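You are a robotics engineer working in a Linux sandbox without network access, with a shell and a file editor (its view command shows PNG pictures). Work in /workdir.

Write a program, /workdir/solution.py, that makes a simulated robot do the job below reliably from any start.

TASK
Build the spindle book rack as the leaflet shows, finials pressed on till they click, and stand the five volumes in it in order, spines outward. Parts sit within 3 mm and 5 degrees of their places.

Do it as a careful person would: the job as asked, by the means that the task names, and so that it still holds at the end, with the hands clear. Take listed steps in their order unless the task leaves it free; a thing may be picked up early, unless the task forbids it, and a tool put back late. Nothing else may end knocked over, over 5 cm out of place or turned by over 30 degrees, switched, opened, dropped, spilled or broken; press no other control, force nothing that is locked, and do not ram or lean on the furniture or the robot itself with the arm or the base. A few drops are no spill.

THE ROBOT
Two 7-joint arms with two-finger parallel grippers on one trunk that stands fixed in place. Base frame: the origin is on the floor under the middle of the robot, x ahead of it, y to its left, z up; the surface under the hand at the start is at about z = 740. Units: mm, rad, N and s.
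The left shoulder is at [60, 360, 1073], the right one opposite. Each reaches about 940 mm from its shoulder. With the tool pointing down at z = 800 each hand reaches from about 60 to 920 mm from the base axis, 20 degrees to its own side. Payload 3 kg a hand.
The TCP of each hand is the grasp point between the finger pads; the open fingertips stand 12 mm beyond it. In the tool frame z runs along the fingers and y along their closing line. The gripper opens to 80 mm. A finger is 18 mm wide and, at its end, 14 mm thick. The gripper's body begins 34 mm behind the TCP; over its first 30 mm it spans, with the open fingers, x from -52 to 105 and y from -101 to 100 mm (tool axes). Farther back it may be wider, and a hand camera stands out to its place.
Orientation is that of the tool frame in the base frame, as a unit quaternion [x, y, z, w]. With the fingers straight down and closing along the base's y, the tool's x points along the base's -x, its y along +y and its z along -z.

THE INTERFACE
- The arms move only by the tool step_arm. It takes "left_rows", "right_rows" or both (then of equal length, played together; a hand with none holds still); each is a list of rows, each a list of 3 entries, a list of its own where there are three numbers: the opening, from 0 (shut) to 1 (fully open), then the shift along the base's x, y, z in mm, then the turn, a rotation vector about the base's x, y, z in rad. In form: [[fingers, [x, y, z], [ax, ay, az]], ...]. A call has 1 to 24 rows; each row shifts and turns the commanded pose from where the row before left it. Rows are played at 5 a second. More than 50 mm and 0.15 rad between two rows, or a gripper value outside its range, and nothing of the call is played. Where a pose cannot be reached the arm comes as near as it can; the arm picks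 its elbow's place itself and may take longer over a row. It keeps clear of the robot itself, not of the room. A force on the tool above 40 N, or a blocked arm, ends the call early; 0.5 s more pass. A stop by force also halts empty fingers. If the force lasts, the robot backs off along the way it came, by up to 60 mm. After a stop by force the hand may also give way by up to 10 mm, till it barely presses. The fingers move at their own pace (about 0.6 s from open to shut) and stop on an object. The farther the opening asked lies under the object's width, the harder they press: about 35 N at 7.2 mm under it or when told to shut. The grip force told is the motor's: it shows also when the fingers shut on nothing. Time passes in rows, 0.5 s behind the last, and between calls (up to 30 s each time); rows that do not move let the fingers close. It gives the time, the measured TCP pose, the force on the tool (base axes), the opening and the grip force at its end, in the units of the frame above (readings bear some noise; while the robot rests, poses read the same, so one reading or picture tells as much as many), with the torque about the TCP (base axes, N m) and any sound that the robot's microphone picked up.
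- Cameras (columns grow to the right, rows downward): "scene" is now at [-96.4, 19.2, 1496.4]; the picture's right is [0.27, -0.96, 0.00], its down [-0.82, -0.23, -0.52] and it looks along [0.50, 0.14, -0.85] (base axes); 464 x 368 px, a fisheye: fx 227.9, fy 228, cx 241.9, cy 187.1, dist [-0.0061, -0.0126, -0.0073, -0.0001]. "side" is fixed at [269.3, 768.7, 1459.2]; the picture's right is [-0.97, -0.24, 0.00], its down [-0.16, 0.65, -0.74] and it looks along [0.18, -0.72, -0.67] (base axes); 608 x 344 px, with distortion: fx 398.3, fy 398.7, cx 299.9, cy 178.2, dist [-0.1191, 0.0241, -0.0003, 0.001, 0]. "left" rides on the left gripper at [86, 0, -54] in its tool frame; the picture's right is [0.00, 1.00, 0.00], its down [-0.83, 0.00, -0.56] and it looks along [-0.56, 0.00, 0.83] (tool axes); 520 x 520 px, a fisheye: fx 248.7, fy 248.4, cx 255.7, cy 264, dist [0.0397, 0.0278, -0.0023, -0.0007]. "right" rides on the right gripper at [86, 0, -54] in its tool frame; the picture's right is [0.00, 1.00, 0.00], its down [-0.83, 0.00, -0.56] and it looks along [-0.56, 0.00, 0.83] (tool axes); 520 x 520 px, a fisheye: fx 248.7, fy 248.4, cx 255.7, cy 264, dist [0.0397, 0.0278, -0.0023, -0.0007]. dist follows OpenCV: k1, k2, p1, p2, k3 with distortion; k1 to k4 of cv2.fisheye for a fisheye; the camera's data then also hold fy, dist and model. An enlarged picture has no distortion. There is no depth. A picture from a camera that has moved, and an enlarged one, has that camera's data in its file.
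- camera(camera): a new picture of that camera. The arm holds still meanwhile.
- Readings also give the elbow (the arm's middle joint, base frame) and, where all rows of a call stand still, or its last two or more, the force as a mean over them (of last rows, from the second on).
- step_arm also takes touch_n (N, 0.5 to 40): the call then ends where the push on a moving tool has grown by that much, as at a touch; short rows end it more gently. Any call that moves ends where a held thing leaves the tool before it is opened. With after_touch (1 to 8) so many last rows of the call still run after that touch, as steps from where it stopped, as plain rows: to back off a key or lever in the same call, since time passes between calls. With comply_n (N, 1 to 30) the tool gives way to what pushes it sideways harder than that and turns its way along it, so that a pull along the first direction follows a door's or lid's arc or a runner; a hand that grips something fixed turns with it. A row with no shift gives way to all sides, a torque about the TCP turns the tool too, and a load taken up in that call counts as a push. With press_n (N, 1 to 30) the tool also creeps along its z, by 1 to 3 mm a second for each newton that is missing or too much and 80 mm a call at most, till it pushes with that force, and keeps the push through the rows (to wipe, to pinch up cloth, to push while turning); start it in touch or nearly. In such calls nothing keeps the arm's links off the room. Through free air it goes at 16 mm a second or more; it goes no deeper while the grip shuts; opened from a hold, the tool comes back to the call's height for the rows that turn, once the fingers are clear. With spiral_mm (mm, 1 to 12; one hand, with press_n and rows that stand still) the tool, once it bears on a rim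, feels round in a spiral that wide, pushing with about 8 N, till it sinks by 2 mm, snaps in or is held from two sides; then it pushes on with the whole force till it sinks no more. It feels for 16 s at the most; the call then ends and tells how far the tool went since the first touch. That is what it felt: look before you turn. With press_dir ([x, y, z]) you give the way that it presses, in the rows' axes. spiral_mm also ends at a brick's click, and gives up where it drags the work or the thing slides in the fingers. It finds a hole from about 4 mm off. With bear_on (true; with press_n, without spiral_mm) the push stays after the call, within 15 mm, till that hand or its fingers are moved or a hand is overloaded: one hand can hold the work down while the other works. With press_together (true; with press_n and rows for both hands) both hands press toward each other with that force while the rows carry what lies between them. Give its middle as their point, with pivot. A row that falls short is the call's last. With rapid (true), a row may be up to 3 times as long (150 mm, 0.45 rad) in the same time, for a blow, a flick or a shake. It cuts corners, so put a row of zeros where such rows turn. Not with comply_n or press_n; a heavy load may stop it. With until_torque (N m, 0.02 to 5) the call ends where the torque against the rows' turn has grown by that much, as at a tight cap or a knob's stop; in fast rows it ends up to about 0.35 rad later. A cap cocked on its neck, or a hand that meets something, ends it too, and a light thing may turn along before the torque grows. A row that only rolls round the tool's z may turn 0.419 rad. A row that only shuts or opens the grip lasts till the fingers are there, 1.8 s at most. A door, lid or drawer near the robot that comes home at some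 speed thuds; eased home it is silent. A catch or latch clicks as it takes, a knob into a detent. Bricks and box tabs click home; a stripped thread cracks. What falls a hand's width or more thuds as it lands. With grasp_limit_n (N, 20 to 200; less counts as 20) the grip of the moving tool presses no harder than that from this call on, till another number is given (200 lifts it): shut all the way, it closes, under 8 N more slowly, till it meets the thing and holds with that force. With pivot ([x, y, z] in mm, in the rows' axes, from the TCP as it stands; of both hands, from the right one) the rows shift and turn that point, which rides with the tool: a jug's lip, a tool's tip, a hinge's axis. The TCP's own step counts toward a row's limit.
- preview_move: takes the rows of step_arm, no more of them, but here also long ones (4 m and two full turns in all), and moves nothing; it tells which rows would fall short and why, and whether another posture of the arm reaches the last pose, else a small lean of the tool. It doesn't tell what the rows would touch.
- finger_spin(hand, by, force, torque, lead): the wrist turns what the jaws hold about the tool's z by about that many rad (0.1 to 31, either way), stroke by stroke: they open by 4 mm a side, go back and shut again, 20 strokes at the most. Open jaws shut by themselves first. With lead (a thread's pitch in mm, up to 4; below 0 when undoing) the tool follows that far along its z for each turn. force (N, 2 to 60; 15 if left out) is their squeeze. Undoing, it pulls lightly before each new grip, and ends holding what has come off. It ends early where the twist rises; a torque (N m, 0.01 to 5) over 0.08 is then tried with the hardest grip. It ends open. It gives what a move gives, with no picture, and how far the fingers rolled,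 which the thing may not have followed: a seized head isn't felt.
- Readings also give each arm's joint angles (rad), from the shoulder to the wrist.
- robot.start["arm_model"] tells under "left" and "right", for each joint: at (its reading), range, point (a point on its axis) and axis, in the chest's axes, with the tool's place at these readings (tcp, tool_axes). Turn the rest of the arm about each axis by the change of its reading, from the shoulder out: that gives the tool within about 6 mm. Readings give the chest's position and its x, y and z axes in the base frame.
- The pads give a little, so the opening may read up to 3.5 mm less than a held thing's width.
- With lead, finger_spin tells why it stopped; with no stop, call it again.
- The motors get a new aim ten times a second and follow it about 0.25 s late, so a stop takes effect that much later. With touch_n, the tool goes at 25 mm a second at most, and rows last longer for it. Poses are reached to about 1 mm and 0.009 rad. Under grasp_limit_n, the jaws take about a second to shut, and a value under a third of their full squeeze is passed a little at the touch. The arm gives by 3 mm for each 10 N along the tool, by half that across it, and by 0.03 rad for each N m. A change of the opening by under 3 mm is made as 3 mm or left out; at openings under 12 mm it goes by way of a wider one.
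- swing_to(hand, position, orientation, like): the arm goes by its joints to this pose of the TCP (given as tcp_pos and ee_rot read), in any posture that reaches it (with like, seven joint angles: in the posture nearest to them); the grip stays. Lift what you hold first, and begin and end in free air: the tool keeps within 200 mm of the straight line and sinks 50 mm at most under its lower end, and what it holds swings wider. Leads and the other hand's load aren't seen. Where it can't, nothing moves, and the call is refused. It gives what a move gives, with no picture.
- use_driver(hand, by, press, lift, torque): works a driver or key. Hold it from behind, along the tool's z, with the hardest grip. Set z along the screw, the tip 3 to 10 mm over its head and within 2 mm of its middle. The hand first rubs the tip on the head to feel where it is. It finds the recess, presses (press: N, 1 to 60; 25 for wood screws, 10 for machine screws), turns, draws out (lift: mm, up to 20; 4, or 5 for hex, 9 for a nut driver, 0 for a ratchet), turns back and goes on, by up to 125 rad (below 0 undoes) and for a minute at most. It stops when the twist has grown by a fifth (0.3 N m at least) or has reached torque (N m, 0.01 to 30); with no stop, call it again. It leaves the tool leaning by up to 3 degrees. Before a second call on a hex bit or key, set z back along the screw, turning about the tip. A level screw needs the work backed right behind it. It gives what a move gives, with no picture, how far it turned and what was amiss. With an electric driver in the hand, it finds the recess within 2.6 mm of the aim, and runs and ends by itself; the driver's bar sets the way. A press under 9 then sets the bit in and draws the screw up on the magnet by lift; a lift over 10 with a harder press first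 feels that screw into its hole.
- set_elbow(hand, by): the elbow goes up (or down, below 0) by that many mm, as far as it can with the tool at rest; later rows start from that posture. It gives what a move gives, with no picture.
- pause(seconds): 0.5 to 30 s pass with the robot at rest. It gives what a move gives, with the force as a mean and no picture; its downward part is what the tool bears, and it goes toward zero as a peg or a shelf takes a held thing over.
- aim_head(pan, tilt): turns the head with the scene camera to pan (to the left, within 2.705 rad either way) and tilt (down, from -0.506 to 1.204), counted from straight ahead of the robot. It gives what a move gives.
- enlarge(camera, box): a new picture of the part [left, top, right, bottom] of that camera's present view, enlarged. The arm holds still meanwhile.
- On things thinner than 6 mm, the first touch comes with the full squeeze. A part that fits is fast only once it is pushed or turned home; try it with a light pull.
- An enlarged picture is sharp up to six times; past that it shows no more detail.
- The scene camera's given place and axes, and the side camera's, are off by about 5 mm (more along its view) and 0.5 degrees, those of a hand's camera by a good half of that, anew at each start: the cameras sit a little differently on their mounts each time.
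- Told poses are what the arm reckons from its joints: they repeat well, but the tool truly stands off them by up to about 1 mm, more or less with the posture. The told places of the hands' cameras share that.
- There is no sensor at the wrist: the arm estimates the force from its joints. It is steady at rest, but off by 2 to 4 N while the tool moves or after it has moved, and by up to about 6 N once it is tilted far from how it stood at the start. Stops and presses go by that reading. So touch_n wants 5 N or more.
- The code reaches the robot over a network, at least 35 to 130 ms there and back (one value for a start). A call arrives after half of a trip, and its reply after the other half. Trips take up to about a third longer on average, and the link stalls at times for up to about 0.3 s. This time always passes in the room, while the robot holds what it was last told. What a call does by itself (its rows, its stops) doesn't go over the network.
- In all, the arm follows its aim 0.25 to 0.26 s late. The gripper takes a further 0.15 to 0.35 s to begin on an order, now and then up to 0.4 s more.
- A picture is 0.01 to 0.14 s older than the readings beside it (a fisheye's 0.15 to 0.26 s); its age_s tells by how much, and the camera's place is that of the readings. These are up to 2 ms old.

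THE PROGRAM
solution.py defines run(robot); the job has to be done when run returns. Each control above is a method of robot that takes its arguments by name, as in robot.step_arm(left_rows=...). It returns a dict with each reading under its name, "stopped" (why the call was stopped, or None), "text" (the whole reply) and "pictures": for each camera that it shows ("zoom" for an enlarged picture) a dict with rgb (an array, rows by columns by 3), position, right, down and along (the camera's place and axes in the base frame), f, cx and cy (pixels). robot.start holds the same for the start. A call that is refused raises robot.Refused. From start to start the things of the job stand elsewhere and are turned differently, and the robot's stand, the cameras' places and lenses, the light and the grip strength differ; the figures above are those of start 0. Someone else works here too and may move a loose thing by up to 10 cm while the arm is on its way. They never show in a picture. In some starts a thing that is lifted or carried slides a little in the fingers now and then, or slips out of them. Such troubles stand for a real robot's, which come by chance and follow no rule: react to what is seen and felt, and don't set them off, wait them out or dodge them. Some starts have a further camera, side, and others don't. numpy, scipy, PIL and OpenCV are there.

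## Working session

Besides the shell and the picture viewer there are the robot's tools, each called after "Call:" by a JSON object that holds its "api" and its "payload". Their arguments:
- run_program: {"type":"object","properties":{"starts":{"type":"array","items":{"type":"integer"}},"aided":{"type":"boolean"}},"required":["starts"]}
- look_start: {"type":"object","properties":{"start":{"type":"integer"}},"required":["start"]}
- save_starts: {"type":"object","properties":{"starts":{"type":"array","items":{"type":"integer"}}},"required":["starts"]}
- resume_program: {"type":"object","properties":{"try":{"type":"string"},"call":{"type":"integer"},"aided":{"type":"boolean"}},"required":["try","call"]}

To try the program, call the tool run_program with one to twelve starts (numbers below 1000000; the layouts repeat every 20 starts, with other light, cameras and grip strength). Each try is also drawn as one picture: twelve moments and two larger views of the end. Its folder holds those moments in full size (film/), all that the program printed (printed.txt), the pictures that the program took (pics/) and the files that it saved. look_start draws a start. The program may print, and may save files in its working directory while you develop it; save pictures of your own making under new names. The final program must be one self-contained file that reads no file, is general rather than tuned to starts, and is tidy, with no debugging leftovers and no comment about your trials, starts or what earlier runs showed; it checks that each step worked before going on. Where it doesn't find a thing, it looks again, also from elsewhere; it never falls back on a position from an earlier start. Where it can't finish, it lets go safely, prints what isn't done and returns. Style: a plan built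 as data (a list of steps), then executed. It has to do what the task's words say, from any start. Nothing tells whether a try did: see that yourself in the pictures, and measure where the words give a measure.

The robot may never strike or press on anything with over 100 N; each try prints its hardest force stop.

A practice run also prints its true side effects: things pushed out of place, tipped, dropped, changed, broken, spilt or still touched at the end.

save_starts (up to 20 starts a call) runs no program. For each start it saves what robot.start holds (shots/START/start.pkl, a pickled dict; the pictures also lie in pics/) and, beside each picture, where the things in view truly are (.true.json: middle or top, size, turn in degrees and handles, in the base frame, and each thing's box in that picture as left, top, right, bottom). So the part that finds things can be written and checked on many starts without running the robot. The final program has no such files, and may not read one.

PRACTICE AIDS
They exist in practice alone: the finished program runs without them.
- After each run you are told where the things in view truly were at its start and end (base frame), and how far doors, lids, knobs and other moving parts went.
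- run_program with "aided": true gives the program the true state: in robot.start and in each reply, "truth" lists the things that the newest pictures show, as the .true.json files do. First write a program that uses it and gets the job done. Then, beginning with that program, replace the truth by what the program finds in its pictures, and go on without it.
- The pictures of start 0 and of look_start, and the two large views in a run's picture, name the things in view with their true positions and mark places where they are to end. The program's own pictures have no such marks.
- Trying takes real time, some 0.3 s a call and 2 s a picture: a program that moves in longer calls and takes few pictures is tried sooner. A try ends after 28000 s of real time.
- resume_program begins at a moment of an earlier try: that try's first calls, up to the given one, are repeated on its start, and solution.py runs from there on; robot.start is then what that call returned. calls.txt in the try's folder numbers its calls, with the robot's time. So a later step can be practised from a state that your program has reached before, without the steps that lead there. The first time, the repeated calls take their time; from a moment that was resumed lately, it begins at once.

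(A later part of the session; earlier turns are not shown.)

```bash
cd /workdir && cat dev/src/55_plan.py
```

```text
# ---------------------------------------------------------------- planning

TAKE_PLAY, LEAVE_PLAY = 9.0, 6.0  # how much wider than the part the jaws stand to take it and to leave it
LOOK_RISE = 40.0
HOOK_PLAY = 3.0
ROLL_HOLD = 5.0  # how far a fingertip reaches over a rail's edge to roll it
CLEAR_HEIGHTS = (TABLE + 155, TABLE + 200)  # over the rack, and over the books in it


@dataclass
class Way:
    """One way to take a part or to leave it, with the tool's pose for that."""
    cost: float
    hand: Hand = None
    grip: Grip = None
    tool: np.ndarray = None
    target: np.ndarray = None
    release: float = 0.0


NO_WAY = Way(np.inf)


def cheapest(ways):
    return min(ways, key=lambda way: way.cost, default=NO_WAY)


def above(tools, height):
    """Tool poses that far back along the way they come in: from above, and square to the closing line."""
    raised = np.array(tools)
    raised[..., :3, 3] += height * unit(Z - raised[..., 2:3, 1] * raised[..., :3, 1])
    return raised


def rate(hand, tools, opening, obstacles):
    """How awkward each of these tool poses is when it is reached from above; infinite if it cannot be."""
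    shape, tools = tools.shape[:-2], tools.reshape(-1, 4, 4)
    body, obstacles = PALM + fingers(opening), obstacles + hand.other_arm
    roll = np.abs(tools[:, 2, 1])
    costs = np.where((body.lowest(tools) > TABLE - 1) & (roll < 0.55), 0.0, np.inf)
    for pose, cost in hand.setbacks:
        turned = np.degrees(length(tools[:, :3, :3] - pose[:3, :3]).max(1))
        apart = np.maximum(turned, length(tools[:, :2, 3] - pose[:2, 3]))
        costs += np.where(apart < 10, cost, np.where(apart < 35, min(cost, 6) / 2, 0))
    for lift in (0, 15, 30, 45, 65, 90):
        open_ = np.isfinite(costs)
        gaps = body.gaps(above(tools[open_], lift), obstacles, 12.0)
        costs[open_] = np.maximum(costs[open_], np.where(gaps > hand.clearance, (12 - gaps) ** 2 / 20, np.inf))
    for lift in (0, 140):
        open_ = np.isfinite(costs)
        if open_.any():
            angles, spare = hand.kinematics.solve(shift(z=lift) @ tools[open_])
            gaps = hand.kinematics.link_gaps(angles, obstacles)
            strain = (20 * np.maximum(0.55 - spare, 0) ** 2 + 0.1 * (angles[:, 4] ** 2 + angles[:, 6] ** 2)
                      + np.maximum(35 - gaps, 0) / 20)
            costs[open_] += np.where((spare > 0.1) & (gaps > 8), strain, np.inf)
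    return (costs + 10 * roll + length(tools[:, :2, 3] - hand.kinematics.shoulder[:2]) / 400).reshape(shape)


def rate_grips(hand, grips, places, play, obstacles):
    """The tool's pose for each grip on a part at each of the places, and how awkward it is."""
    tools = np.array([places @ grip.pose for grip in grips])
    costs, widths = np.zeros(tools.shape[:-2]), np.array([grip.width for grip in grips])
    for width in set(widths):
        costs[widths == width] = rate(hand, tools[widths == width], min(width + play, 80), obstacles)
    return tools, costs


def ways_to_take(world, hand, thing, poses=None, grips=None):
    """For each grip, the best way to take the thing where it is; or, for each of other poses, those ways."""
    kind, grips = thing.kind, grips or thing.kind.grips
    places = np.array([thing.pose] if poses is None else poses)
    turns = np.eye(4)[None] if kind.shape.turned and places[0, 2, 2] < 0.7 else kind.turns()
    tools, costs = rate_grips(hand, grips, places[:, None] @ turns, TAKE_PLAY, world.obstacles(thing))
    ways = [[Way(cost.min() + grip.cost, hand, grip, tool[cost.argmin()], place @ turns[cost.argmin()])
             for grip, cost, tool in zip(grips, costs[:, k], tools[:, k])] for k, place in enumerate(places)]
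    return ways[0] if poses is None else ways


def ways_to_seat(world, hand, seat, thing=None, grips=None):
    """For each grip, the best way to let a part down into its seat."""
    kind, grips = KINDS[seat.part], grips or KINDS[seat.part].grips
    targets = world.rack @ seat.pose @ kind.turns()
    lifts = np.array([shift(z=release) for release in kind.releases])
    yielding = map(world.seated, VOLUME_SEATS if seat in VOLUME_SEATS else ())
    tools, costs = rate_grips(hand, grips, lifts[:, None] @ targets, LEAVE_PLAY, world.obstacles(thing, *yielding))
    costs += 0.15 * np.array(kind.releases)[:, None]
    best = [np.unravel_index(cost.argmin(), cost.shape) for cost in costs]
    return [Way(cost[i, j], hand, grip, tool[i, j], targets[j], kind.releases[i])
            for grip, cost, tool, (i, j) in zip(grips, costs, tools, best)]


def fingertips(tilt):
    """The tool's pose with the lowest edge of its fingertips level with the origin."""
    return pointing((0, 0, 9 * abs(np.sin(np.radians(tilt)))), 0, tilt) @ shift(z=-12)


def way_to_touch(hands, tools, opening, touched, obstacles, motions=()):
    """The best of these tool poses at which only the fingers touch some boxes; they are then to make these motions."""
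    tools = np.array(tools)
    leans = np.degrees(np.arccos(np.clip(-tools[:, 2, 2], -1, 1)))
    awkward = np.where(PALM.gaps(tools, touched) > 3, leans / 5, np.inf)
    ways = []
    for hand in hands:
        costs = rate(hand, np.array([tools, *(motion @ tools for motion in motions)]), opening, obstacles).max(0) + awkward
        ways.append(Way(costs.min(), hand, Grip(np.eye(4), opening), tools[costs.argmin()]))
    return cheapest(ways)


def way_to_press(world, hands, thing):
    """The best way to set the shut fingers on the top of a thing; on a short rail, toward its lap."""
    top = [*apply(thing.pose, 28 * X * (thing.kind.shape is SHORT_RAIL))[:2], thing.boxes.corners()[:, 2].max()]
    tools = [flat(*top, yaw) @ fingertips(tilt) for yaw in range(0, 360, 15) for tilt in (0, -10, -20, -30)]
    return way_to_touch(hands, tools, 0, thing.boxes, world.obstacles(thing))


def hooks(edge, depth, play):
    """Tool poses with the fingers that deep behind an edge, whose x points away from the thing, and leaning over it."""
    return [edge @ flat(play + depth * np.tan(lean) + 9 * np.cos(lean), 0, -depth, yaw) @ fingertips(sign * np.degrees(lean))
            for yaw, sign in ((0, -1), (180, 1)) for lean in np.radians(range(0, 51, 5))]


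def prods(edge, depth, play):
    """Tool poses with the back of one shut finger that deep behind such an edge."""
    return [edge @ flat(play + 14.5, 0, -depth, yaw) @ fingertips(tilt) for yaw in (90, -90) for tilt in range(-30, 41, 10)]


def top_edges(thing):
    """A frame on each upper edge of the box round a thing, with x outward, and the edge's length."""
    axis = min(thing.pose[:3, :3].T, key=lambda axis: abs(axis[2]))
    for yaw in range(0, 360, 45 if thing.kind.shape is FINIAL else 90):
        facing = turn(Z, np.degrees(np.arctan2(axis[1], axis[0])) + yaw)
        x, y, z = thing.kind.shape.boxes.at(inverse(facing) @ thing.pose).corners().T
        yield facing @ shift(x.max(), (y.max() + y.min()) / 2, z.max()), np.ptp(y)


def take_costs(world, hands, thing, poses):
    """How awkward it is to take the thing at each of these poses, by any grip."""
    grips = [grip for _, grips in thing.kind.stages for grip in grips]
    return np.min([[cheapest(ways).cost for ways in ways_to_take(world, hand, thing, poses, grips)] for hand in hands], 0)


def can_take(world, hands, thing):
    return take_costs(world, hands, thing, [thing.pose])[0] < np.inf


def way_to_push(world, hands, thing):
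    """How to push a thing over the table, or off what it lies on, to where it can be taken."""
    boxes, obstacles = thing.kind.shape.boxes, world.obstacles(thing)
    tight = min(4.0, boxes.gaps(thing.pose, obstacles)[0] - 2)
    fall = shift(z=min(0.0, TABLE - boxes.lowest(thing.pose)))
    ways = []
    for edge, span in top_edges(thing):
        goals = np.array([shift(*-far * edge[:3, 0]) @ thing.pose for far in range(10, 230, 10)])
        goals = goals[np.minimum.accumulate(boxes.gaps(goals, obstacles)) > tight]
        goals = goals[boxes.gaps(fall @ goals, obstacles) > -1]
        good = world.bears(boxes, goals) & (take_costs(world, hands, thing, fall @ goals) < 12) if len(goals) else []
        goal = next((goal for goal, before, there in zip(goals[1:], good, good[1:]) if before and there), None)
        for depth, play in ((10, 3), (6, 1.5), (3, 0)) if goal is not None else ():
            motions = [shift(*share * (where(goal) - where(thing.pose))) for share in (0.25, 0.5, 0.75, 1)]
            for tools, opening in ((hooks(edge, depth, play), float(np.clip(span - 40, 0, 80))), (prods(edge, depth, play), 0)):
                way = way_to_touch(hands, tools, opening, thing.boxes, obstacles, motions)
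                way.cost, way.target = way.cost + distance(goal, thing.pose) / 20 + 30 / depth, goal
                ways.append(way)
    return cheapest(ways)


def way_to_roll(world, hands, thing):
    """How to set a fingertip on an upper edge of a rolled rail, to drag it over toward its foot; the target is that edge."""
    obstacles, ways = world.obstacles(thing), []
    for edge, span in top_edges(thing) if thing in world.lying() else ():
        drag = shift(*20 * edge[:3, 0])
        if span > 50 and edge[:3, 0] @ thing.pose[:3, 2] < 0.5 and thing.boxes.gaps(drag, obstacles)[0] > 0:
            tools = [edge @ flat(-ROLL_HOLD - 25, 0, 0, yaw) @ fingertips(tilt) for yaw in (90, -90) for tilt in (0, -10, -20, -30)]
            ways.append(way_to_touch(hands, tools, 50, thing.boxes, obstacles, [shift(z=-10) @ drag]))
            ways[-1].target = edge
    return cheapest(ways)


def far_side(rack):
    """The rack's frame, turned such that its y points away from the robot."""
    return rack if rack[0, 1] > 0 else rack @ turn(Z, 180)


def way_to_draw(world, hands, goal):
    """The best way to set the open fingers behind the base, to draw it to goal."""
    for depth, play in ((13, HOOK_PLAY), (10, 2), (7, 1.5), (4, 1)):
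        tools = hooks(far_side(world.rack) @ flat(0, 72.6, 34, 90), depth, play)
        way = way_to_touch(hands, tools, 80, BASE.boxes.at(world.rack), world.obstacles(BASE), [goal @ inverse(world.rack)])
        if way.cost < np.inf:
            break
    return way


def direct_way(world, hands, thing, seat):
    """The best way to take the thing such that the same grip also seats it."""
    ways = []
    for hand in hands:
        takes = [way for way in ways_to_take(world, hand, thing) if way.cost < np.inf]
        if takes:
            for take, leave in zip(takes, ways_to_seat(world, hand, seat, thing, [way.grip for way in takes])):
                take.cost += leave.cost
                ways.append(take)
    return cheapest(ways)


def shortlist(ways_of, hands):
    """Each hand's two best ways."""
    return [way for hand in hands for way in sorted(ways_of(hand), key=lambda way: way.cost)[:2] if way.cost < np.inf]


def way_to_shift(world, later, hands, thing, rest, grips, sequels):
    """How to take the thing by one of the grips, and where to leave it in that rest, such that in the later world it
    can be taken as one of the sequels needs."""
    kind = thing.kind
    takes = shortlist(lambda hand: ways_to_take(world, hand, thing, grips=grips), hands)
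    if not takes:
        return NO_WAY, NO_WAY
    yaws = np.arange(0, kind.period if rest is UPRIGHT else 360, 15 if kind.shape is LONG_RAIL else 30)
    spots = world.spots[np.argsort(length(world.spots - where(later.rack)[:2] + (220, 0)))]
    poses = np.array([flat(*spot, TABLE, yaw) @ rest for spot in spots for yaw in yaws])
    poses = poses[world.bears(kind.shape.boxes, poses)]
    gaps = kind.shape.boxes.gaps(poses, world.obstacles(thing) + later.obstacles(thing))
    poses = np.concatenate([poses[gaps > 38], poses[(gaps > 12) & (gaps <= 38)]])
    for first in range(0, len(poses), 120):
        some = poses[first:first + 120]
        onward = np.min([[ways[0].cost + way.cost for ways in ways_to_take(later, way.hand, thing, some, [way.grip])]
                         for way in sequels], 0)
        pairs = [(take.cost + leave.cost + cost, take, leave) for take in takes
                 for (leave,), cost in zip(ways_to_take(world, take.hand, thing, some, [take.grip]), onward)]
        cost, take, leave = min(pairs, key=lambda pair: pair[0])
        if cost < np.inf:
            return take, leave
    return NO_WAY, NO_WAY


def detour(world, later, hands, thing, seat):
    """How to take the thing now and where to leave it, so that in the later world it can be taken and seated;
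    or else how to get it a stage nearer to that."""
    sequels = shortlist(lambda hand: ways_to_seat(later, hand, seat, thing), hands)
    for rest, grips in thing.kind.stages if sequels else ():
        take, leave = way_to_shift(world, later, hands, thing, rest, grips, sequels)
        if take.cost < np.inf:
            return take, leave
        sequels = [Way(grip.cost, hand, grip) for hand in hands for grip in grips]
    return NO_WAY, NO_WAY


def way_to_lay(world, hands, thing):
    """How to take a rolled rail, and where to leave it on the same face, with room to both sides of it."""
    rest = turn(X, 90 * round(np.arctan2(*thing.pose[2, 1:3]) / (np.pi / 2))) @ shift(z=-7)
    _, width, height = np.ptp(thing.kind.shape.boxes.at(rest).corners(), axis=0)
    rest = shift(z=height / 2) @ rest
    grips = low_grips(rest, width, [(x, 0) for x in (0, -25, 25, -45, 45)], (0, 180), (0, -20, 20))
    return way_to_shift(world, world, hands, thing, rest, grips, [Way(0.0, hand, Grip(grips[0].pose, 70)) for hand in hands])


def rack_path(start, goal):
    """Poses of the rack as it slides from start to goal."""
    count = int(distance(start, goal) / 5 + angle(start, goal)) + 1
    return np.array([flat(*(where(start) + share * (where(goal) - where(start))),
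                          heading(start) + share * wrap(heading(goal) - heading(start)))
                     for share in np.arange(1, count + 1) / count])


def first_seat(world, thing):
    return next(seat for seat in SEATS if seat.part == thing.part and not world.seated(seat))


def roomy_pose(world, hands):
    """A pose of the rack, near the present one, at which the hands have room at every empty seat and loose part."""
    fixed = world.holders.boxes + world.backdrop
    tight = min(5.0, BASE.boxes.gaps(world.rack, fixed)[0] - 1)
    empty = sorted((seat for seat in SEATS if not world.seated(seat)), key=lambda seat: seat.part != "long rail")
    due = min(empty, key=SEATS.index)

    def gettable(thing, pose):
        now = world.before(due, pose, thing)
        return (can_take(now, hands, thing) or can_take(world.before(first_seat(world, thing), pose, thing), hands, thing)
                or way_to_push(now, hands, thing).cost < np.inf)

    def roomy(seat, pose, limit):
        limit += 4 * (seat.part != "long rail")
        return any(cheapest(ways_to_seat(world.before(seat, pose), hand, seat)).cost < limit for hand in hands)

    far = far_side(world.rack)
    moves = {(ahead * drift, -ahead, 0, np.clip(-wrap(heading(far), 90), -1, 1) * ahead * twist)
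             for ahead in range(0, 190, 10) for drift in (0, -0.2, 0.2) for twist in (0, 0.1)}
    poses = [far @ flat(*move) @ inverse(far) @ world.rack for move in sorted(moves, key=lambda move: np.abs(move) @ (4, 1, 0, 4))]
    poses = [pose for pose in poses if BASE.boxes.gaps(rack_path(world.rack, pose), fixed).min() >= tight]
    trapped = [thing for thing in world.lying() if not gettable(thing, world.rack) and gettable(thing, shift(z=-1000))]
    for freed, limit in itertools.product((trapped, []), (6.0, np.inf)):
        for pose in poses:
            if all(gettable(thing, pose) for thing in freed) and all(roomy(seat, pose, limit) for seat in empty):
                return pose
    raise Trouble("there is no room for the hands at the rack")


def routes(hand, goal, obstacles, front):
    """Ways from where the hand is to goal, as legs of poses: up, across and down, turning well short of x = front."""
    between, body = hand.kinematics.between, hand.body()

    def raised(pose, height):
        return shift(z=max(0.0, height - body.lowest(pose))) @ pose

    def drawn_back(pose, back):
        return shift(min(0.0, front - back - pose[0, 3])) @ pose

    def free(legs, margins):
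        poses = np.array([pose for leg in legs for pose in leg])
        if any((body.gaps(np.array(leg), obstacles) < margin).any() for leg, margin in zip(legs, margins)):
            return False
        angles, spare = hand.kinematics.solve(poses)
        return spare.min() > 0.02 and hand.kinematics.link_gaps(angles, obstacles).min() > 0

    start = hand.pose
    tight = min(10.0, body.gaps(np.array([start, goal]), obstacles).min() - 1)
    legs = [between(start, goal, 15)]
    if distance(start, goal) < 70 and angle(start, goal) < 25 and free(legs, [tight]):
        yield legs
    for margin, back, height in itertools.product((20, 6), (-1000, 130, 200, 270), CLEAR_HEIGHTS):
        over = [raised(start, height), raised(goal, height)]
        stops = [over[0], drawn_back(over[0], back), drawn_back(over[1], back), over[1]]
        across = [raised(pose, height) for a, b in zip(stops, stops[1:]) for pose in between(a, b, 14 if hand.load else 35)]
        legs = [between(start, over[0], 25), across, between(over[1], goal, 20)]
        if free(legs, [min(tight, 0), min(margin, body.gaps(np.array(over), obstacles).min() - 1), min(tight, 0)]):
            yield legs
```

```bash
cd /workdir && sed -n 1,330p dev/src/60_job.py
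```

```text
# ---------------------------------------------------------------- doing the job

TRIES = 10


class Job:
    def __init__(self, robot):
        self.robot = robot
        self.hands = [Hand(robot, "right"), Hand(robot, "left")]
        self.world = World()

    # ------------------------------------------------------------ moving

    def straighten(self, hand):
        """Brings an arm whose elbow has strayed back into its usual posture, as far as there is room for that."""
        if hand.strays():
            hand.lift_elbow()
        if hand.strays():
            body, obstacles = hand.body(), self.world.obstacles(hand.load)
            up = shift(z=max(0.0, CLEAR_HEIGHTS[1] - body.lowest(hand.pose)))
            swing = up @ hand.kinematics.forward(np.linspace(hand.angles, hand.posture(), 12))[0]
            if body.gaps(swing, obstacles).min() > 30 and hand.reaches([up @ hand.pose]):
                hand.line(up @ hand.pose)
                hand.swing_back()

    def move(self, hand, goal):
        """Brings the hand to goal by a free way."""
        front = self.world.leaflet[0, 3] if self.world.leaflet is not None else np.inf
        for legs in routes(hand, goal, self.world.obstacles(hand.load) + hand.other_arm, front):
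            if len(legs) == 1 or hand.reaches(sum(legs, [])):
                break
        else:
            hand.give_up(goal, f"the {hand.name} hand finds no free way")
        stopped = (hand.play([pose for leg in legs[:-1] for pose in leg + leg[-1:]])
                   or distance(hand.pose, goal) + angle(hand.pose, goal) > 3 and not hand.feel_to(goal, 20, 12, 3))
        if stopped:
            hand.give_up(goal, f"the {hand.name} hand was stopped on its way", 5)

    def park(self, hand):
        if distance(hand.pose, hand.home) > 20:
            self.straighten(hand)
            self.move(hand, hand.home)
            self.straighten(hand)

    def travel(self, hand, goal):
        """Brings the hand to goal, with the other one out of its way."""
        self.park(self.hands[hand is self.hands[0]])
        self.straighten(hand)
        self.move(hand, goal)

    def look_from(self, hand, x, y, z):
        self.travel(hand, hand.upright_at((x, y, z)))
        return hand.look()

    # ------------------------------------------------------------ looking round

    def find_base(self):
        hand = self.hands[0]
        for x, y in ((400, -40), (520, 60), (400, 200), (520, -200)):
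            found = find_rack(self.world, [self.look_from(hand, x, y, 1080)], WHOLE_TABLE, 2.5)
            if found.support > SEEN:
                self.world.rack = found.pose
                return
        raise Trouble("the base is not to be seen")

    def calibrate(self, hand):
        x, y, _ = where(self.world.rack)
        station = hand.upright_at((min(x - 60, 620), y, 980))
        base_views, finger_views = [], []
        for roll, opening in ((0, 80), (80, 24), (160, 52)):
            hand.set_fingers(opening)
            self.travel(hand, station @ turn(Z, hand.side * roll))
            base_views.append(hand.look(BASE.boxes.grown(15).at(self.world.rack).corners()))
            finger_views.append((hand.look(fingers(hand.gap)[::3].grown(8).at(hand.pose).corners()), hand.gap))
        found = calibrate_camera(hand, self.world.rack, base_views, finger_views)
        if found.support < 0.65:
            raise Trouble(f"the {hand.name} camera could not be calibrated")
        self.world.rack = found.pose

    def tour(self, hand):
        """Views of the hand's side of the table."""
        x, y, _ = where(self.world.rack)
        hand.set_fingers(80)
        stations = ([(-20, 20), (-130, 90), (-10, 260), (-240, 150)] if hand.side > 0 else
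                    [(-20, -20), (-130, -90), (-10, -250), (-20, -440), (-200, -420), (-240, -150)])
        return [self.look_from(hand, x + dx, y + dy, 1000) for dx, dy in stations]

    def survey(self):
        world = self.world = World()
        self.find_base()
        tours = []
        for hand in self.hands:
            self.calibrate(hand)
            tours.append(self.tour(hand))
        right, left = tours
        for part in ("divider", "spindle"):
            world.things += [Thing(part, pose) for pose in find_holder(world, right, part)]
        world.things += name_volumes(world, left, find_holder(world, left, "volume"), table_tint(world, left))
        find_backdrop(world, right[:3] + left[:2])
        find_missing(world, right + left)
        find_spots(world, right + left, table_tint(world, right + left))

    def look_round(self):
        """Checks all that is known of the loose parts, and looks for those that are missing."""
        world = self.world
        views = [view for hand in self.hands for view in self.tour(hand)]
        for thing in world.lying():
            if fit(thing.kind.shape, thing.pose, views, (1.5, 1.5, 1.5, 1, 1, 1), world.screens(thing)).support < GLIMPSED:
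                world.lose(thing)
        find_missing(world, views)

    def views_of(self, boxes):
        """Enlarged views of what lies in these boxes, from several sides."""
        x, y, _ = boxes.middle()
        hand, views = self.hands[bool(y > self.world.rack[1, 3])], []
        hand.set_fingers(80)
        for dx, dy in ((-60, 0), (30, -110), (90, 0), (30, 110)):
            with contextlib.suppress(Trouble):
                self.travel(hand, hand.upright_at((min(x + dx, self.world.leaflet[0, 3] - 70), y + dy, 1010)))
                views.append(hand.look(boxes.corners()))
        if len(views) < 2:
            raise Trouble("the hand does not get a view")
        return views

    def examine_rails(self):
        """Finds out which way round each loose short rail lies."""
        for thing in self.world.loose("short rail"):
            if not thing.examined:
                found = match_short_rail(thing.pose, self.views_of(thing.boxes.grown(12)), self.world.screens(thing))
                self.confirm(thing, found)
                thing.examined = True

    def confirm(self, thing, found):
        """Takes a thing to lie as it was found, unless it is not to be seen there."""
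        unmoved = distance(found.pose, thing.pose) < 2.5
        if found.support < (GLIMPSED if unmoved or self.world.over_rack(thing) else SEEN):
            self.world.lose(thing)
            raise Trouble(f"the {thing.part} is not where it was")
        thing.pose = found.pose

    def search(self, lost, reach):
        """Looks for a lost part within reach of where it was, and makes sure of it from close by."""
        world, shape = self.world, lost.kind.shape
        low, high = around(shift(*lost.boxes.middle()), reach)
        views = self.views_of(Boxes.spanning((low[0], high[0], low[1], high[1], TABLE, TABLE + 90)))
        for thing in world.loose():
            if world.lodged(thing) and length(thing.boxes.middle()[:2] - lost.boxes.middle()[:2]) < 120:
                find_leaning(world, views, thing)
        for match in find_fallen(world, views, lost.kind, (low, high))[:3]:
            if match.support > 0.3:
                close = self.views_of(shape.boxes.grown(12).at(match.pose))
                found = best(match_fallen(shape, match.pose @ guise, close, world.screens(), doubt)
                             for guise in lost.kind.guises() for doubt in (0.3, 1))
                if found.support > GLIMPSED and world.holds_up(shape.boxes, found.pose, 4):
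                    return world.add(lost.part, levelled(shape, found.pose))

    def recover(self, count):
        """Gets the hands clear after a trouble, and finds out how things stand."""
        world = self.world
        for hand in self.hands:
            hand.settle()
            if hand.dropped():
                hand.load.pose = hand.load_pose()
                world.lose(hand.load)
                hand.load = None
            if not hand.load and hand.opening == 0:
                hand.set_fingers(hand.gap + TAKE_PLAY)
            if hand.body().gaps(hand.pose, world.obstacles(hand.load))[0] < 10:
                hand.rise(LOOK_RISE)
        if len(world.spots) and not any(hand.load for hand in self.hands):
            for thing in world.lost[::-1]:
                if world.missing(thing.part):
                    self.search(thing, 110 + 40 * (count % 3))
            if any(map(world.missing, KINDS)):
                self.look_round()
            world.lost = [thing for thing in world.lost if world.missing(thing.part)]

    def attempt(self, step, *arguments):
        """Does a step of the plan; after a trouble it takes stock and tries again."""
        for hand in self.hands:
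            hand.setbacks.clear()
        for count in range(1, TRIES + 1):
            for hand in self.hands:
                hand.clearance = np.interp(count, (3, 7), (2, -1))
            try:
                if count > 1:
                    self.recover(count - 2)
                return step(self, *arguments)
            except (Trouble, self.robot.Refused):
                if count == TRIES:
                    raise

    # ------------------------------------------------------------ taking and leaving

    def sight(self, hand, thing):
        """Measures a thing from close by."""
        shape, screens = thing.kind.shape, self.world.screens(thing)
        views = [hand.look(thing.boxes.grown(12).corners())]
        rolls = shape is FINIAL and thing.pose[2, 2] < 0.7
        self.confirm(thing, match_finial(thing.pose, views, screens) if rolls else match_resting(shape, thing.pose, views, screens))

    def approach(self, thing, way, opening):
        """Brings the hand close over a thing, and gives the way's tool pose for where the thing is then seen."""
        hand, planned = way.hand, thing.pose
        hand.set_fingers(opening)
        self.travel(hand, above(way.tool, LOOK_RISE * (2 if thing.kind.shape is LONG_RAIL else 1)))
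        self.sight(hand, thing)
        tool = thing.pose @ inverse(planned) @ way.tool
        if distance(tool, way.tool) > 5 or angle(tool, way.tool) > 12:
            raise Trouble(f"the {thing.part} lies otherwise than it did")
        hand.line(above(tool, 25))
        return tool

    def grasp(self, thing, way):
        """Shuts the jaws on a thing where it stands."""
        hand, thing.pose = way.hand, way.target
        tool = self.approach(thing, way, way.grip.width + TAKE_PLAY)
        if not hand.feel_to(tool, 8, 8, 2):
            hand.give_up(tool, f"the fingers met something on their way to the {thing.part}", 3)
        hand.width = way.grip.width
        hand.set_fingers(0)
        if not -3.5 < hand.gap - hand.width < 2:
            self.world.lose(thing)
            hand.give_up(tool, f"the jaws missed the {thing.part}", 3)

    def take(self, thing, way):
        hand = way.hand
        self.grasp(thing, way)
        miss = inverse(hand.pose) @ thing.pose @ way.grip.pose  # the jaws leave only the part of it that lies along them
        miss = frame(where(miss) * (1, 0, 1), spin(rotvec(miss[:3, :3]) * Y))
        hand.load, hand.held, hand.knocked = thing, miss @ inverse(way.grip.pose), False
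        hand.source = Way(0.0, hand, tool=hand.pose, target=thing.pose)
        if hand.line(above(hand.pose, 25), 8):
            raise Trouble(f"the {thing.part} did not come along")

    def let_go(self, hand):
        thing = hand.load
        thing.pose, hand.load = hand.load_pose(), None
        hand.set_fingers(hand.width + LEAVE_PLAY)
        hand.rise(max(LOOK_RISE, thing.boxes.corners()[:, 2].max() + 10 - fingers(hand.gap).lowest(hand.pose)))
        return thing

    def set_down(self, way):
        hand = way.hand
        self.travel(hand, shift(z=25) @ way.tool)
        hand.look()
        hand.line(shift(z=-1) @ way.target @ inverse(hand.held), 4, touch_n=6)
        thing = self.let_go(hand)
        thing.pose = way.target
        self.sight(hand, thing)

    def relocate(self, thing, take, leave):
        self.take(thing, take)
        self.set_down(leave)

    def empty_hands(self):
        for hand in self.hands:
            if hand.load:
                self.set_down(hand.source)

    # ------------------------------------------------------------ the rack

    def measure_rack(self, views, about=np.eye(4), enough=0.33):
        """Fits the rack to the views, most closely at the pose about in its own frame; gives whether it is there."""
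        world = self.world
        firm = [seat for seat in SEATS if seat not in VOLUME_SEATS]
        start = shift(z=TABLE - world.rack[2, 3]) @ world.rack @ about
        found = fit(world.rack_shape(firm).at(inverse(about)), start, views, (2, 2, 0.6, 0, 0, 0.8),
                    world.screens(BASE, *map(world.seated, firm)))
        if found.support > enough:
            world.move_rack(found.pose @ inverse(about))
        return found.support > enough

    def watch_rack(self, hand):
        """Looks whether the rack stands where it stood, and else for where it has gone."""
        world, before = self.world, self.world.rack
        views = [hand.look()]
        if not self.measure_rack(views, enough=SEEN):
            found = find_rack(world, views, around(before, 130))
            for dx, dy in ((-130, 0), (-40, 100), (-40, -100)):
                if found.support < (GLIMPSED if distance(found.pose, before) < 5 else SEEN):
                    views.append(self.look_from(hand, *where(before)[:2] + (dx, dy), 1080))
                    found = find_rack(world, views, around(before, 130))
            if found.support < GLIMPSED:
                raise Trouble("the rack is not to be seen")
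            if distance(found.pose, before) + angle(found.pose, before) > 6:
                world.move_rack(found.pose)
            self.measure_rack(views)
        return len(views) == 1 and distance(before, world.rack) < 5 and angle(before, world.rack) < 2

    def draw_rack(self, goal):
        world = self.world
        way = way_to_draw(world, self.hands, goal)
        if way.cost == np.inf:
            raise Trouble("there is no room for the fingers behind the base")
        hand, hook = way.hand, inverse(world.rack) @ way.tool
        hand.set_fingers(80)
        self.travel(hand, shift(z=100) @ way.tool)
        if not self.watch_rack(hand):
            raise Trouble("the rack is not where it was")
        self.move(hand, shift(z=25) @ world.rack @ hook)
        if not hand.feel_to(world.rack @ hook, 5, 8, 4):
            raise Trouble("the fingers met something behind the base")
        tools = rack_path(world.rack, shift(-HOOK_PLAY - 6) @ goal) @ hook
        hand.play(list(tools), touch_n=35)
        world.move_rack(shift(HOOK_PLAY + 5) @ flat(*where(hand.pose @ inverse(hook))[:2], TABLE, heading(goal)))
        hand.line(shift(HOOK_PLAY + 2) @ hand.pose)
        hand.rise(100)
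        self.watch_rack(hand)

    def push(self, thing, way):
        """Pushes a thing over the table with the fingers behind it."""
        hand, motion = way.hand, way.target @ inverse(thing.pose)
        tool = self.approach(thing, way, way.grip.width)
        if not hand.feel_to(tool, 3, 6, 2.5):
            hand.give_up(tool, f"the fingers did not get behind the {thing.part}", 3)
        start = hand.pose
        hand.line(motion @ start, 8, touch_n=15)
        thing.pose = shift(*where(hand.pose)[:2] - where(start)[:2]) @ thing.pose
        hand.rise(LOOK_RISE)
        self.sight(hand, thing)

    def roll(self, thing, way):
        """Rolls a rail onto its next face: a fingertip bears on its edge and follows that down, as its foot slips back."""
        hand, edge, height = way.hand, inverse(thing.pose) @ way.target, way.target[2, 3] - TABLE
        tool = self.approach(thing, way, way.grip.width)
        if not hand.feel_to(tool, 3, 6, 2.5):
            hand.give_up(tool, f"the finger did not get onto the {thing.part}", 3)
        pivot = thing.pose @ edge @ shift(z=-height)
        arc = np.array([apply(pivot @ turn(Y, swing), (-ROLL_HOLD, 0, height)) for swing in (0, 0, *range(0, 71, 7))])
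```

```bash
cd /workdir && sed -n 331,600p dev/src/60_job.py; cat dev/src/70_run.py
```

```text
        hand.play([shift(*point - arc[0] - 3 * Z) @ tool for point in arc], touch_n=20)
        thing.pose = pivot @ shift(-8) @ turn(Y, 90) @ inverse(pivot) @ thing.pose
        hand.rise(LOOK_RISE + 10)
        self.sight(hand, thing)

    def right(self, thing):
        """Gets a rolled rail a face nearer to its foot; gives whether that was done."""
        if way_to_roll(self.world, self.hands, thing).cost == np.inf:
            take, leave = way_to_lay(self.world, self.hands, thing)
            if take.cost < np.inf:
                self.relocate(thing, take, leave)
        way = way_to_roll(self.world, self.hands, thing)
        if way.cost < np.inf:
            self.roll(thing, way)
        return way.cost < np.inf

    def put_within_reach(self, thing, later, seat):
        """Moves a thing such that, in the later world, it can be taken to this seat; gives whether that was done."""
        world = self.world
        if thing.rolled:
            return self.right(thing)
        if not world.lodged(thing) and not can_take(world, self.hands, thing):
            way = way_to_push(world, self.hands, thing)
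            if way.cost < np.inf:
                self.push(thing, way)
        take, leave = detour(world, later, self.hands, thing, seat)
        if take.cost < np.inf:
            self.relocate(thing, take, leave)
        return take.cost < np.inf

    def clear(self, goal):
        """Moves the loose parts that the rack will run into on its way to goal, or hide there."""
        world = self.world
        for thing in 2 * world.lying():
            seat = first_seat(world, thing)
            later = world.before(seat, goal, thing)
            in_path = BASE.boxes.gaps(rack_path(world.rack, goal), thing.boxes).min() < 10
            now, then = (take_costs(some, self.hands, thing, [thing.pose])[0] for some in (world, later))
            if in_path or then >= max(8, now + 2):
                self.put_within_reach(thing, later, seat)

    def make_room(self):
        """Sees to it that the hands will have room at every seat and every loose part."""
        self.empty_hands()
        self.examine_rails()
        for _ in range(4):
            goal = roomy_pose(self.world, self.hands)
            self.clear(goal)
            if distance(goal, self.world.rack) < 1:
                return
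            self.draw_rack(goal)

    # ------------------------------------------------------------ fitting the parts

    def fetch(self, seat):
        """Takes a part for this seat, first of all one that lies on the rack, and gives the hand that holds it."""
        world = self.world
        self.examine_rails()
        things = [thing for thing in world.loose(seat.part) if world.over_rack(thing)]
        if not things and not shortlist(lambda hand: ways_to_seat(world, hand, seat), self.hands):
            self.make_room()
        things = things or world.loose(seat.part)
        if not things:
            raise Trouble(f"no {seat.part} is to be seen")
        for _ in range(5):
            way, thing = min(((direct_way(world, self.hands, thing, seat), thing) for thing in things),
                             key=lambda pair: pair[0].cost)
            if way.cost < np.inf:
                self.take(thing, way)
                return way.hand
            if not any(self.put_within_reach(thing, world, seat) for thing in things):
                break
        raise Trouble(f"the {seat.part} cannot be got at")

    def bring(self, hand, seat):
        """Carries the load to above its seat, and gives the way to let it down."""
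        world, thing = self.world, hand.load
        for _ in range(3):
            way = cheapest(ways_to_seat(world, hand, seat, thing, [Grip(inverse(hand.held), hand.width)]))
            if way.cost == np.inf:
                self.empty_hands()
                raise Trouble(f"there is no room for the hand at the {seat.name}")
            way.target = inverse(world.rack) @ way.target
            height = max(CLEAR_HEIGHTS[seat in VOLUME_SEATS] - hand.body().lowest(way.tool), thing.kind.mouth + 25)
            self.travel(hand, shift(z=height) @ way.tool)
            if self.watch_rack(hand):
                return way
        raise Trouble("the rack does not stay in its place")

    def over(self, hand, way, height):
        """The tool's pose that holds the load that far over its seat."""
        return shift(z=height) @ self.world.rack @ way.target @ inverse(hand.held)

    def misplacement(self, hand, way):
        """The load's pose, counted from its seat."""
        return inverse(self.world.rack @ way.target) @ hand.load_pose()

    def look_at_mouth(self, hand, way):
        kind = hand.load.kind
        return hand.look(kind.shape.boxes.grown(14).at(self.world.rack @ way.target @ shift(z=kind.mouth)).corners())

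    def measure_pin(self, views, seat):
        """Shifts the rack to where the views show the pin of this finial's seat; gives whether they do."""
        world = self.world
        found = fit(PIN, world.rack @ seat.pose, views, (2.5, 2.5, 1, 0, 0, 0))
        if found.support > GLIMPSED:
            world.move_rack(found.pose @ inverse(seat.pose))
        return found.support > GLIMPSED

    def aim(self, hand, seat, way):
        """Brings the load squarely over the mouth of its seat."""
        world, mouth = self.world, hand.load.kind.mouth
        self.move(hand, self.over(hand, way, mouth + 16))
        sides = []
        if seat in RAIL_SEATS + FINIAL_SEATS:
            for aside in (-25, 25):
                pose = self.over(hand, way, mouth + 16) @ shift(y=aside)
                if hand.body().gaps(pose, world.obstacles(hand.load))[0] > 6:
                    hand.line(pose)
                    sides.append(self.look_at_mouth(hand, way))
            hand.line(self.over(hand, way, mouth + 16))
        for height in (8, 5, 5):
            views = sides + [self.look_at_mouth(hand, way)]
            if not (self.measure_pin(views, seat) if seat in FINIAL_SEATS else self.measure_rack(views, seat.pose)):
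                raise Trouble("the rack is not where it was")
            error = self.misplacement(hand, way)
            if height == 5 and length(error[:2, 3]) < 0.8 and angle(error, np.eye(4)) < 1.2:
                break
            hand.line(self.over(hand, way, mouth + height))

    def insert(self, hand, way):
        """Feels the load into its seat, and gives whether it went in. A rail may tip in the jaws instead. Once a short
        one is on both pins it is drawn outward and to the front, for the shoulders of the lap joint to pass each other."""
        kind, outward = hand.load.kind, np.sign(way.target[0, 3])
        drawn = self.world.rack[:2, :2] @ (2 * outward, -2.3) * (kind.shape is SHORT_RAIL)
        for aside in [(0, 0)] + [far * side[:2] for far in (1.5, 3) for side in (X, -X, Y, -Y)]:
            target = shift(*aside) @ self.over(hand, way, 0)
            hand.line(shift(z=kind.mouth + 2) @ target)
            hand.play([shift(*drawn * (z < 11.5), z) @ target for z in np.linspace(kind.mouth, way.release, 7)], touch_n=14)
            if kind.shape in (LONG_RAIL, SHORT_RAIL):
                hand.knocked = True
                self.look_at_mouth(hand, way)
            error = self.misplacement(hand, way)
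            highest = apply(error, [-56 * X, 56 * X])[:, 2].max()
            if highest < max(0.6 * kind.mouth, way.release + 3.5) and angle(error, np.eye(4)) < 3.5:
                return True
        return False

    def shelve(self, hand, way):
        """Feels a volume into its bay and lets it down, leaning it so that the finger gets past the volume to its left."""
        mouth = hand.load.kind.mouth
        for aside in (0, 2, -2, 4, -4):
            place = self.world.rack @ way.target @ shift(aside)
            hand.line(place @ shift(z=mouth + 2) @ inverse(hand.held))
            if not hand.line(place @ shift(z=26) @ inverse(hand.held), 4, touch_n=10):
                break
            hand.rise(5)
        else:
            return False
        for lean in (1, 2):
            tool = place @ shift(-0.4 * lean) @ turn(Y, lean) @ inverse(hand.held)
            hand.line(shift(z=24) @ tool)
            hand.line(shift(z=0.5) @ tool, 4, touch_n=8)
            if hand.pose[2, 3] - tool[2, 3] < 5:
                break
        return True

    def push_on(self, hand, way):
        """Feels a finial onto its pin, along the camera's line of sight, and pushes it home; gives whether it went on."""
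        mouth, target = hand.load.kind.mouth, self.over(hand, way, 0)
        sight = unit(np.cross(target[:3, 1], Z))
        for off in (0, 1.3, -1.3, 2.6, -2.6, 3.9, -3.9):
            tool = shift(*off * sight) @ target
            hand.line(shift(z=mouth + 3) @ tool)
            hand.line(tool, 2, touch_n=7)
            if hand.pose[2, 3] - target[2, 3] < 3.2:
                hand.line(shift(z=-11) @ tool, 1.5, touch_n=28)
                return True
            hand.rise(target[2, 3] + mouth + 3 - hand.pose[2, 3])
        return False

    def inspect(self, hand, seat):
        """The pose of the part in this seat, counted from its place; None if it is not seen there."""
        world, thing = self.world, self.world.seated(seat)
        view = hand.look(thing.kind.shape.boxes.grown(25).at(thing.pose).corners())
        self.measure_rack([view], seat.pose)
        if seat in VOLUME_SEATS:
            found = fit(thing.kind.shape, thing.pose, [view], (1.5, 3, 1, 0.5, 1.5, 1), world.screens(thing))
        else:
            found = refit(thing.kind.shape, thing.pose, [view], (1.5, 3, 3, 3, 3, 1), [shift(z=z) for z in (0, 6, 12)],
                          world.screens(thing))
        return inverse(thing.pose) @ found.pose if found.support > GLIMPSED else None

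    def place(self, seat):
        """Puts a part into this seat, and gives whether it plainly sits right. A lap joint hides that from view."""
        hand = next((hand for hand in self.hands if hand.load), None) or self.fetch(seat)
        clicks = hand.clicks
        lower = self.push_on if seat in FINIAL_SEATS else self.shelve if seat in VOLUME_SEATS else self.insert
        for _ in range(2):
            way = self.bring(hand, seat)
            self.aim(hand, seat, way)
            if lower(hand, way):
                break
            hand.rise(20)
        else:
            self.empty_hands()
            raise Trouble(f"the {seat.name} does not go in")
        thing = self.let_go(hand)
        thing.seat, thing.pose = seat, self.world.rack @ seat.pose
        plain = hand.clicks > clicks if seat in FINIAL_SEATS else seat.part != "short rail"
        return plain and seat.holds(self.inspect(hand, seat))

    def press(self, seat):
        """Presses a part home with the shut fingers. Gives how much too high it is felt to sit, and how it is seen."""
        world, thing = self.world, self.world.seated(seat)
        way = way_to_press(world, self.hands, thing)
        if way.cost == np.inf:
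            raise Trouble(f"there is no room to press on the {seat.name}")
        hand, tool = way.hand, inverse(world.rack) @ way.tool
        hand.set_fingers(0)
        self.travel(hand, shift(z=LOOK_RISE) @ way.tool)
        self.watch_rack(hand)
        self.move(hand, shift(z=LOOK_RISE) @ world.rack @ tool)
        self.inspect(hand, seat)
        tool = world.rack @ tool
        hand.line(shift(z=20) @ tool)
        hand.line(shift(z=-14) @ tool, 2, touch_n=32 if seat in FINIAL_SEATS else 12)
        felt = hand.pose[2, 3] - tool[2, 3]
        hand.line(shift(z=LOOK_RISE) @ tool)
        return felt, self.inspect(hand, seat)

    def install(self, seat):
        """Sees to it that this seat has its part, and that the part sits right."""
        world = self.world
        if not world.seated(seat) and self.place(seat):
            return
        thing, (felt, seen) = world.seated(seat), self.press(seat)
        if -6 < felt < 2.8 and (seat not in VOLUME_SEATS or seen is None or seat.holds(seen)):
            return
        if felt <= -6 or seen is None:
            world.lose(thing)
            raise Trouble(f"the {seat.name} is not in its place")
        if seat not in FINIAL_SEATS or length(seen[:2, 3]) > 7:  # pulling at a finial on its pin would wreck the rack
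            thing.seat, thing.pose, thing.examined = None, thing.pose @ seen, False
        raise Trouble(f"the {seat.name} does not sit right")

    def withdraw(self):
        self.empty_hands()
        for hand in self.hands:
            self.park(hand)

    def abandon(self):
        """Puts any load back, or else down on what lies under it, and takes the hands away."""
        with contextlib.suppress(Trouble, self.robot.Refused):
            self.attempt(Job.withdraw)
        for hand in self.hands:
            with contextlib.suppress(Trouble, self.robot.Refused):
                if hand.load:
                    hand.line(shift(z=TABLE - hand.body().lowest(hand.pose)) @ hand.pose, 5, touch_n=6)
                    self.let_go(hand)


# ---------------------------------------------------------------- the plan

PLAN = [
    ("find the parts", Job.survey),
    ("make room for the hands", Job.make_room),
    *[(f"fit {seat.name}", Job.install, seat) for seat in SEATS],
    ("take the hands away", Job.withdraw),
]


def run(robot):
    job = Job(robot)
    for done, (name, *step) in enumerate(PLAN):
        try:
            job.attempt(*step)
        except (Trouble, robot.Refused) as trouble:
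            job.abandon()
            print(f"Could not {name}: {trouble}.")
            print("Not done:", ", ".join(name for name, *_ in PLAN[done:]))
            return
    print("The rack is built and the five volumes stand in it.")
```

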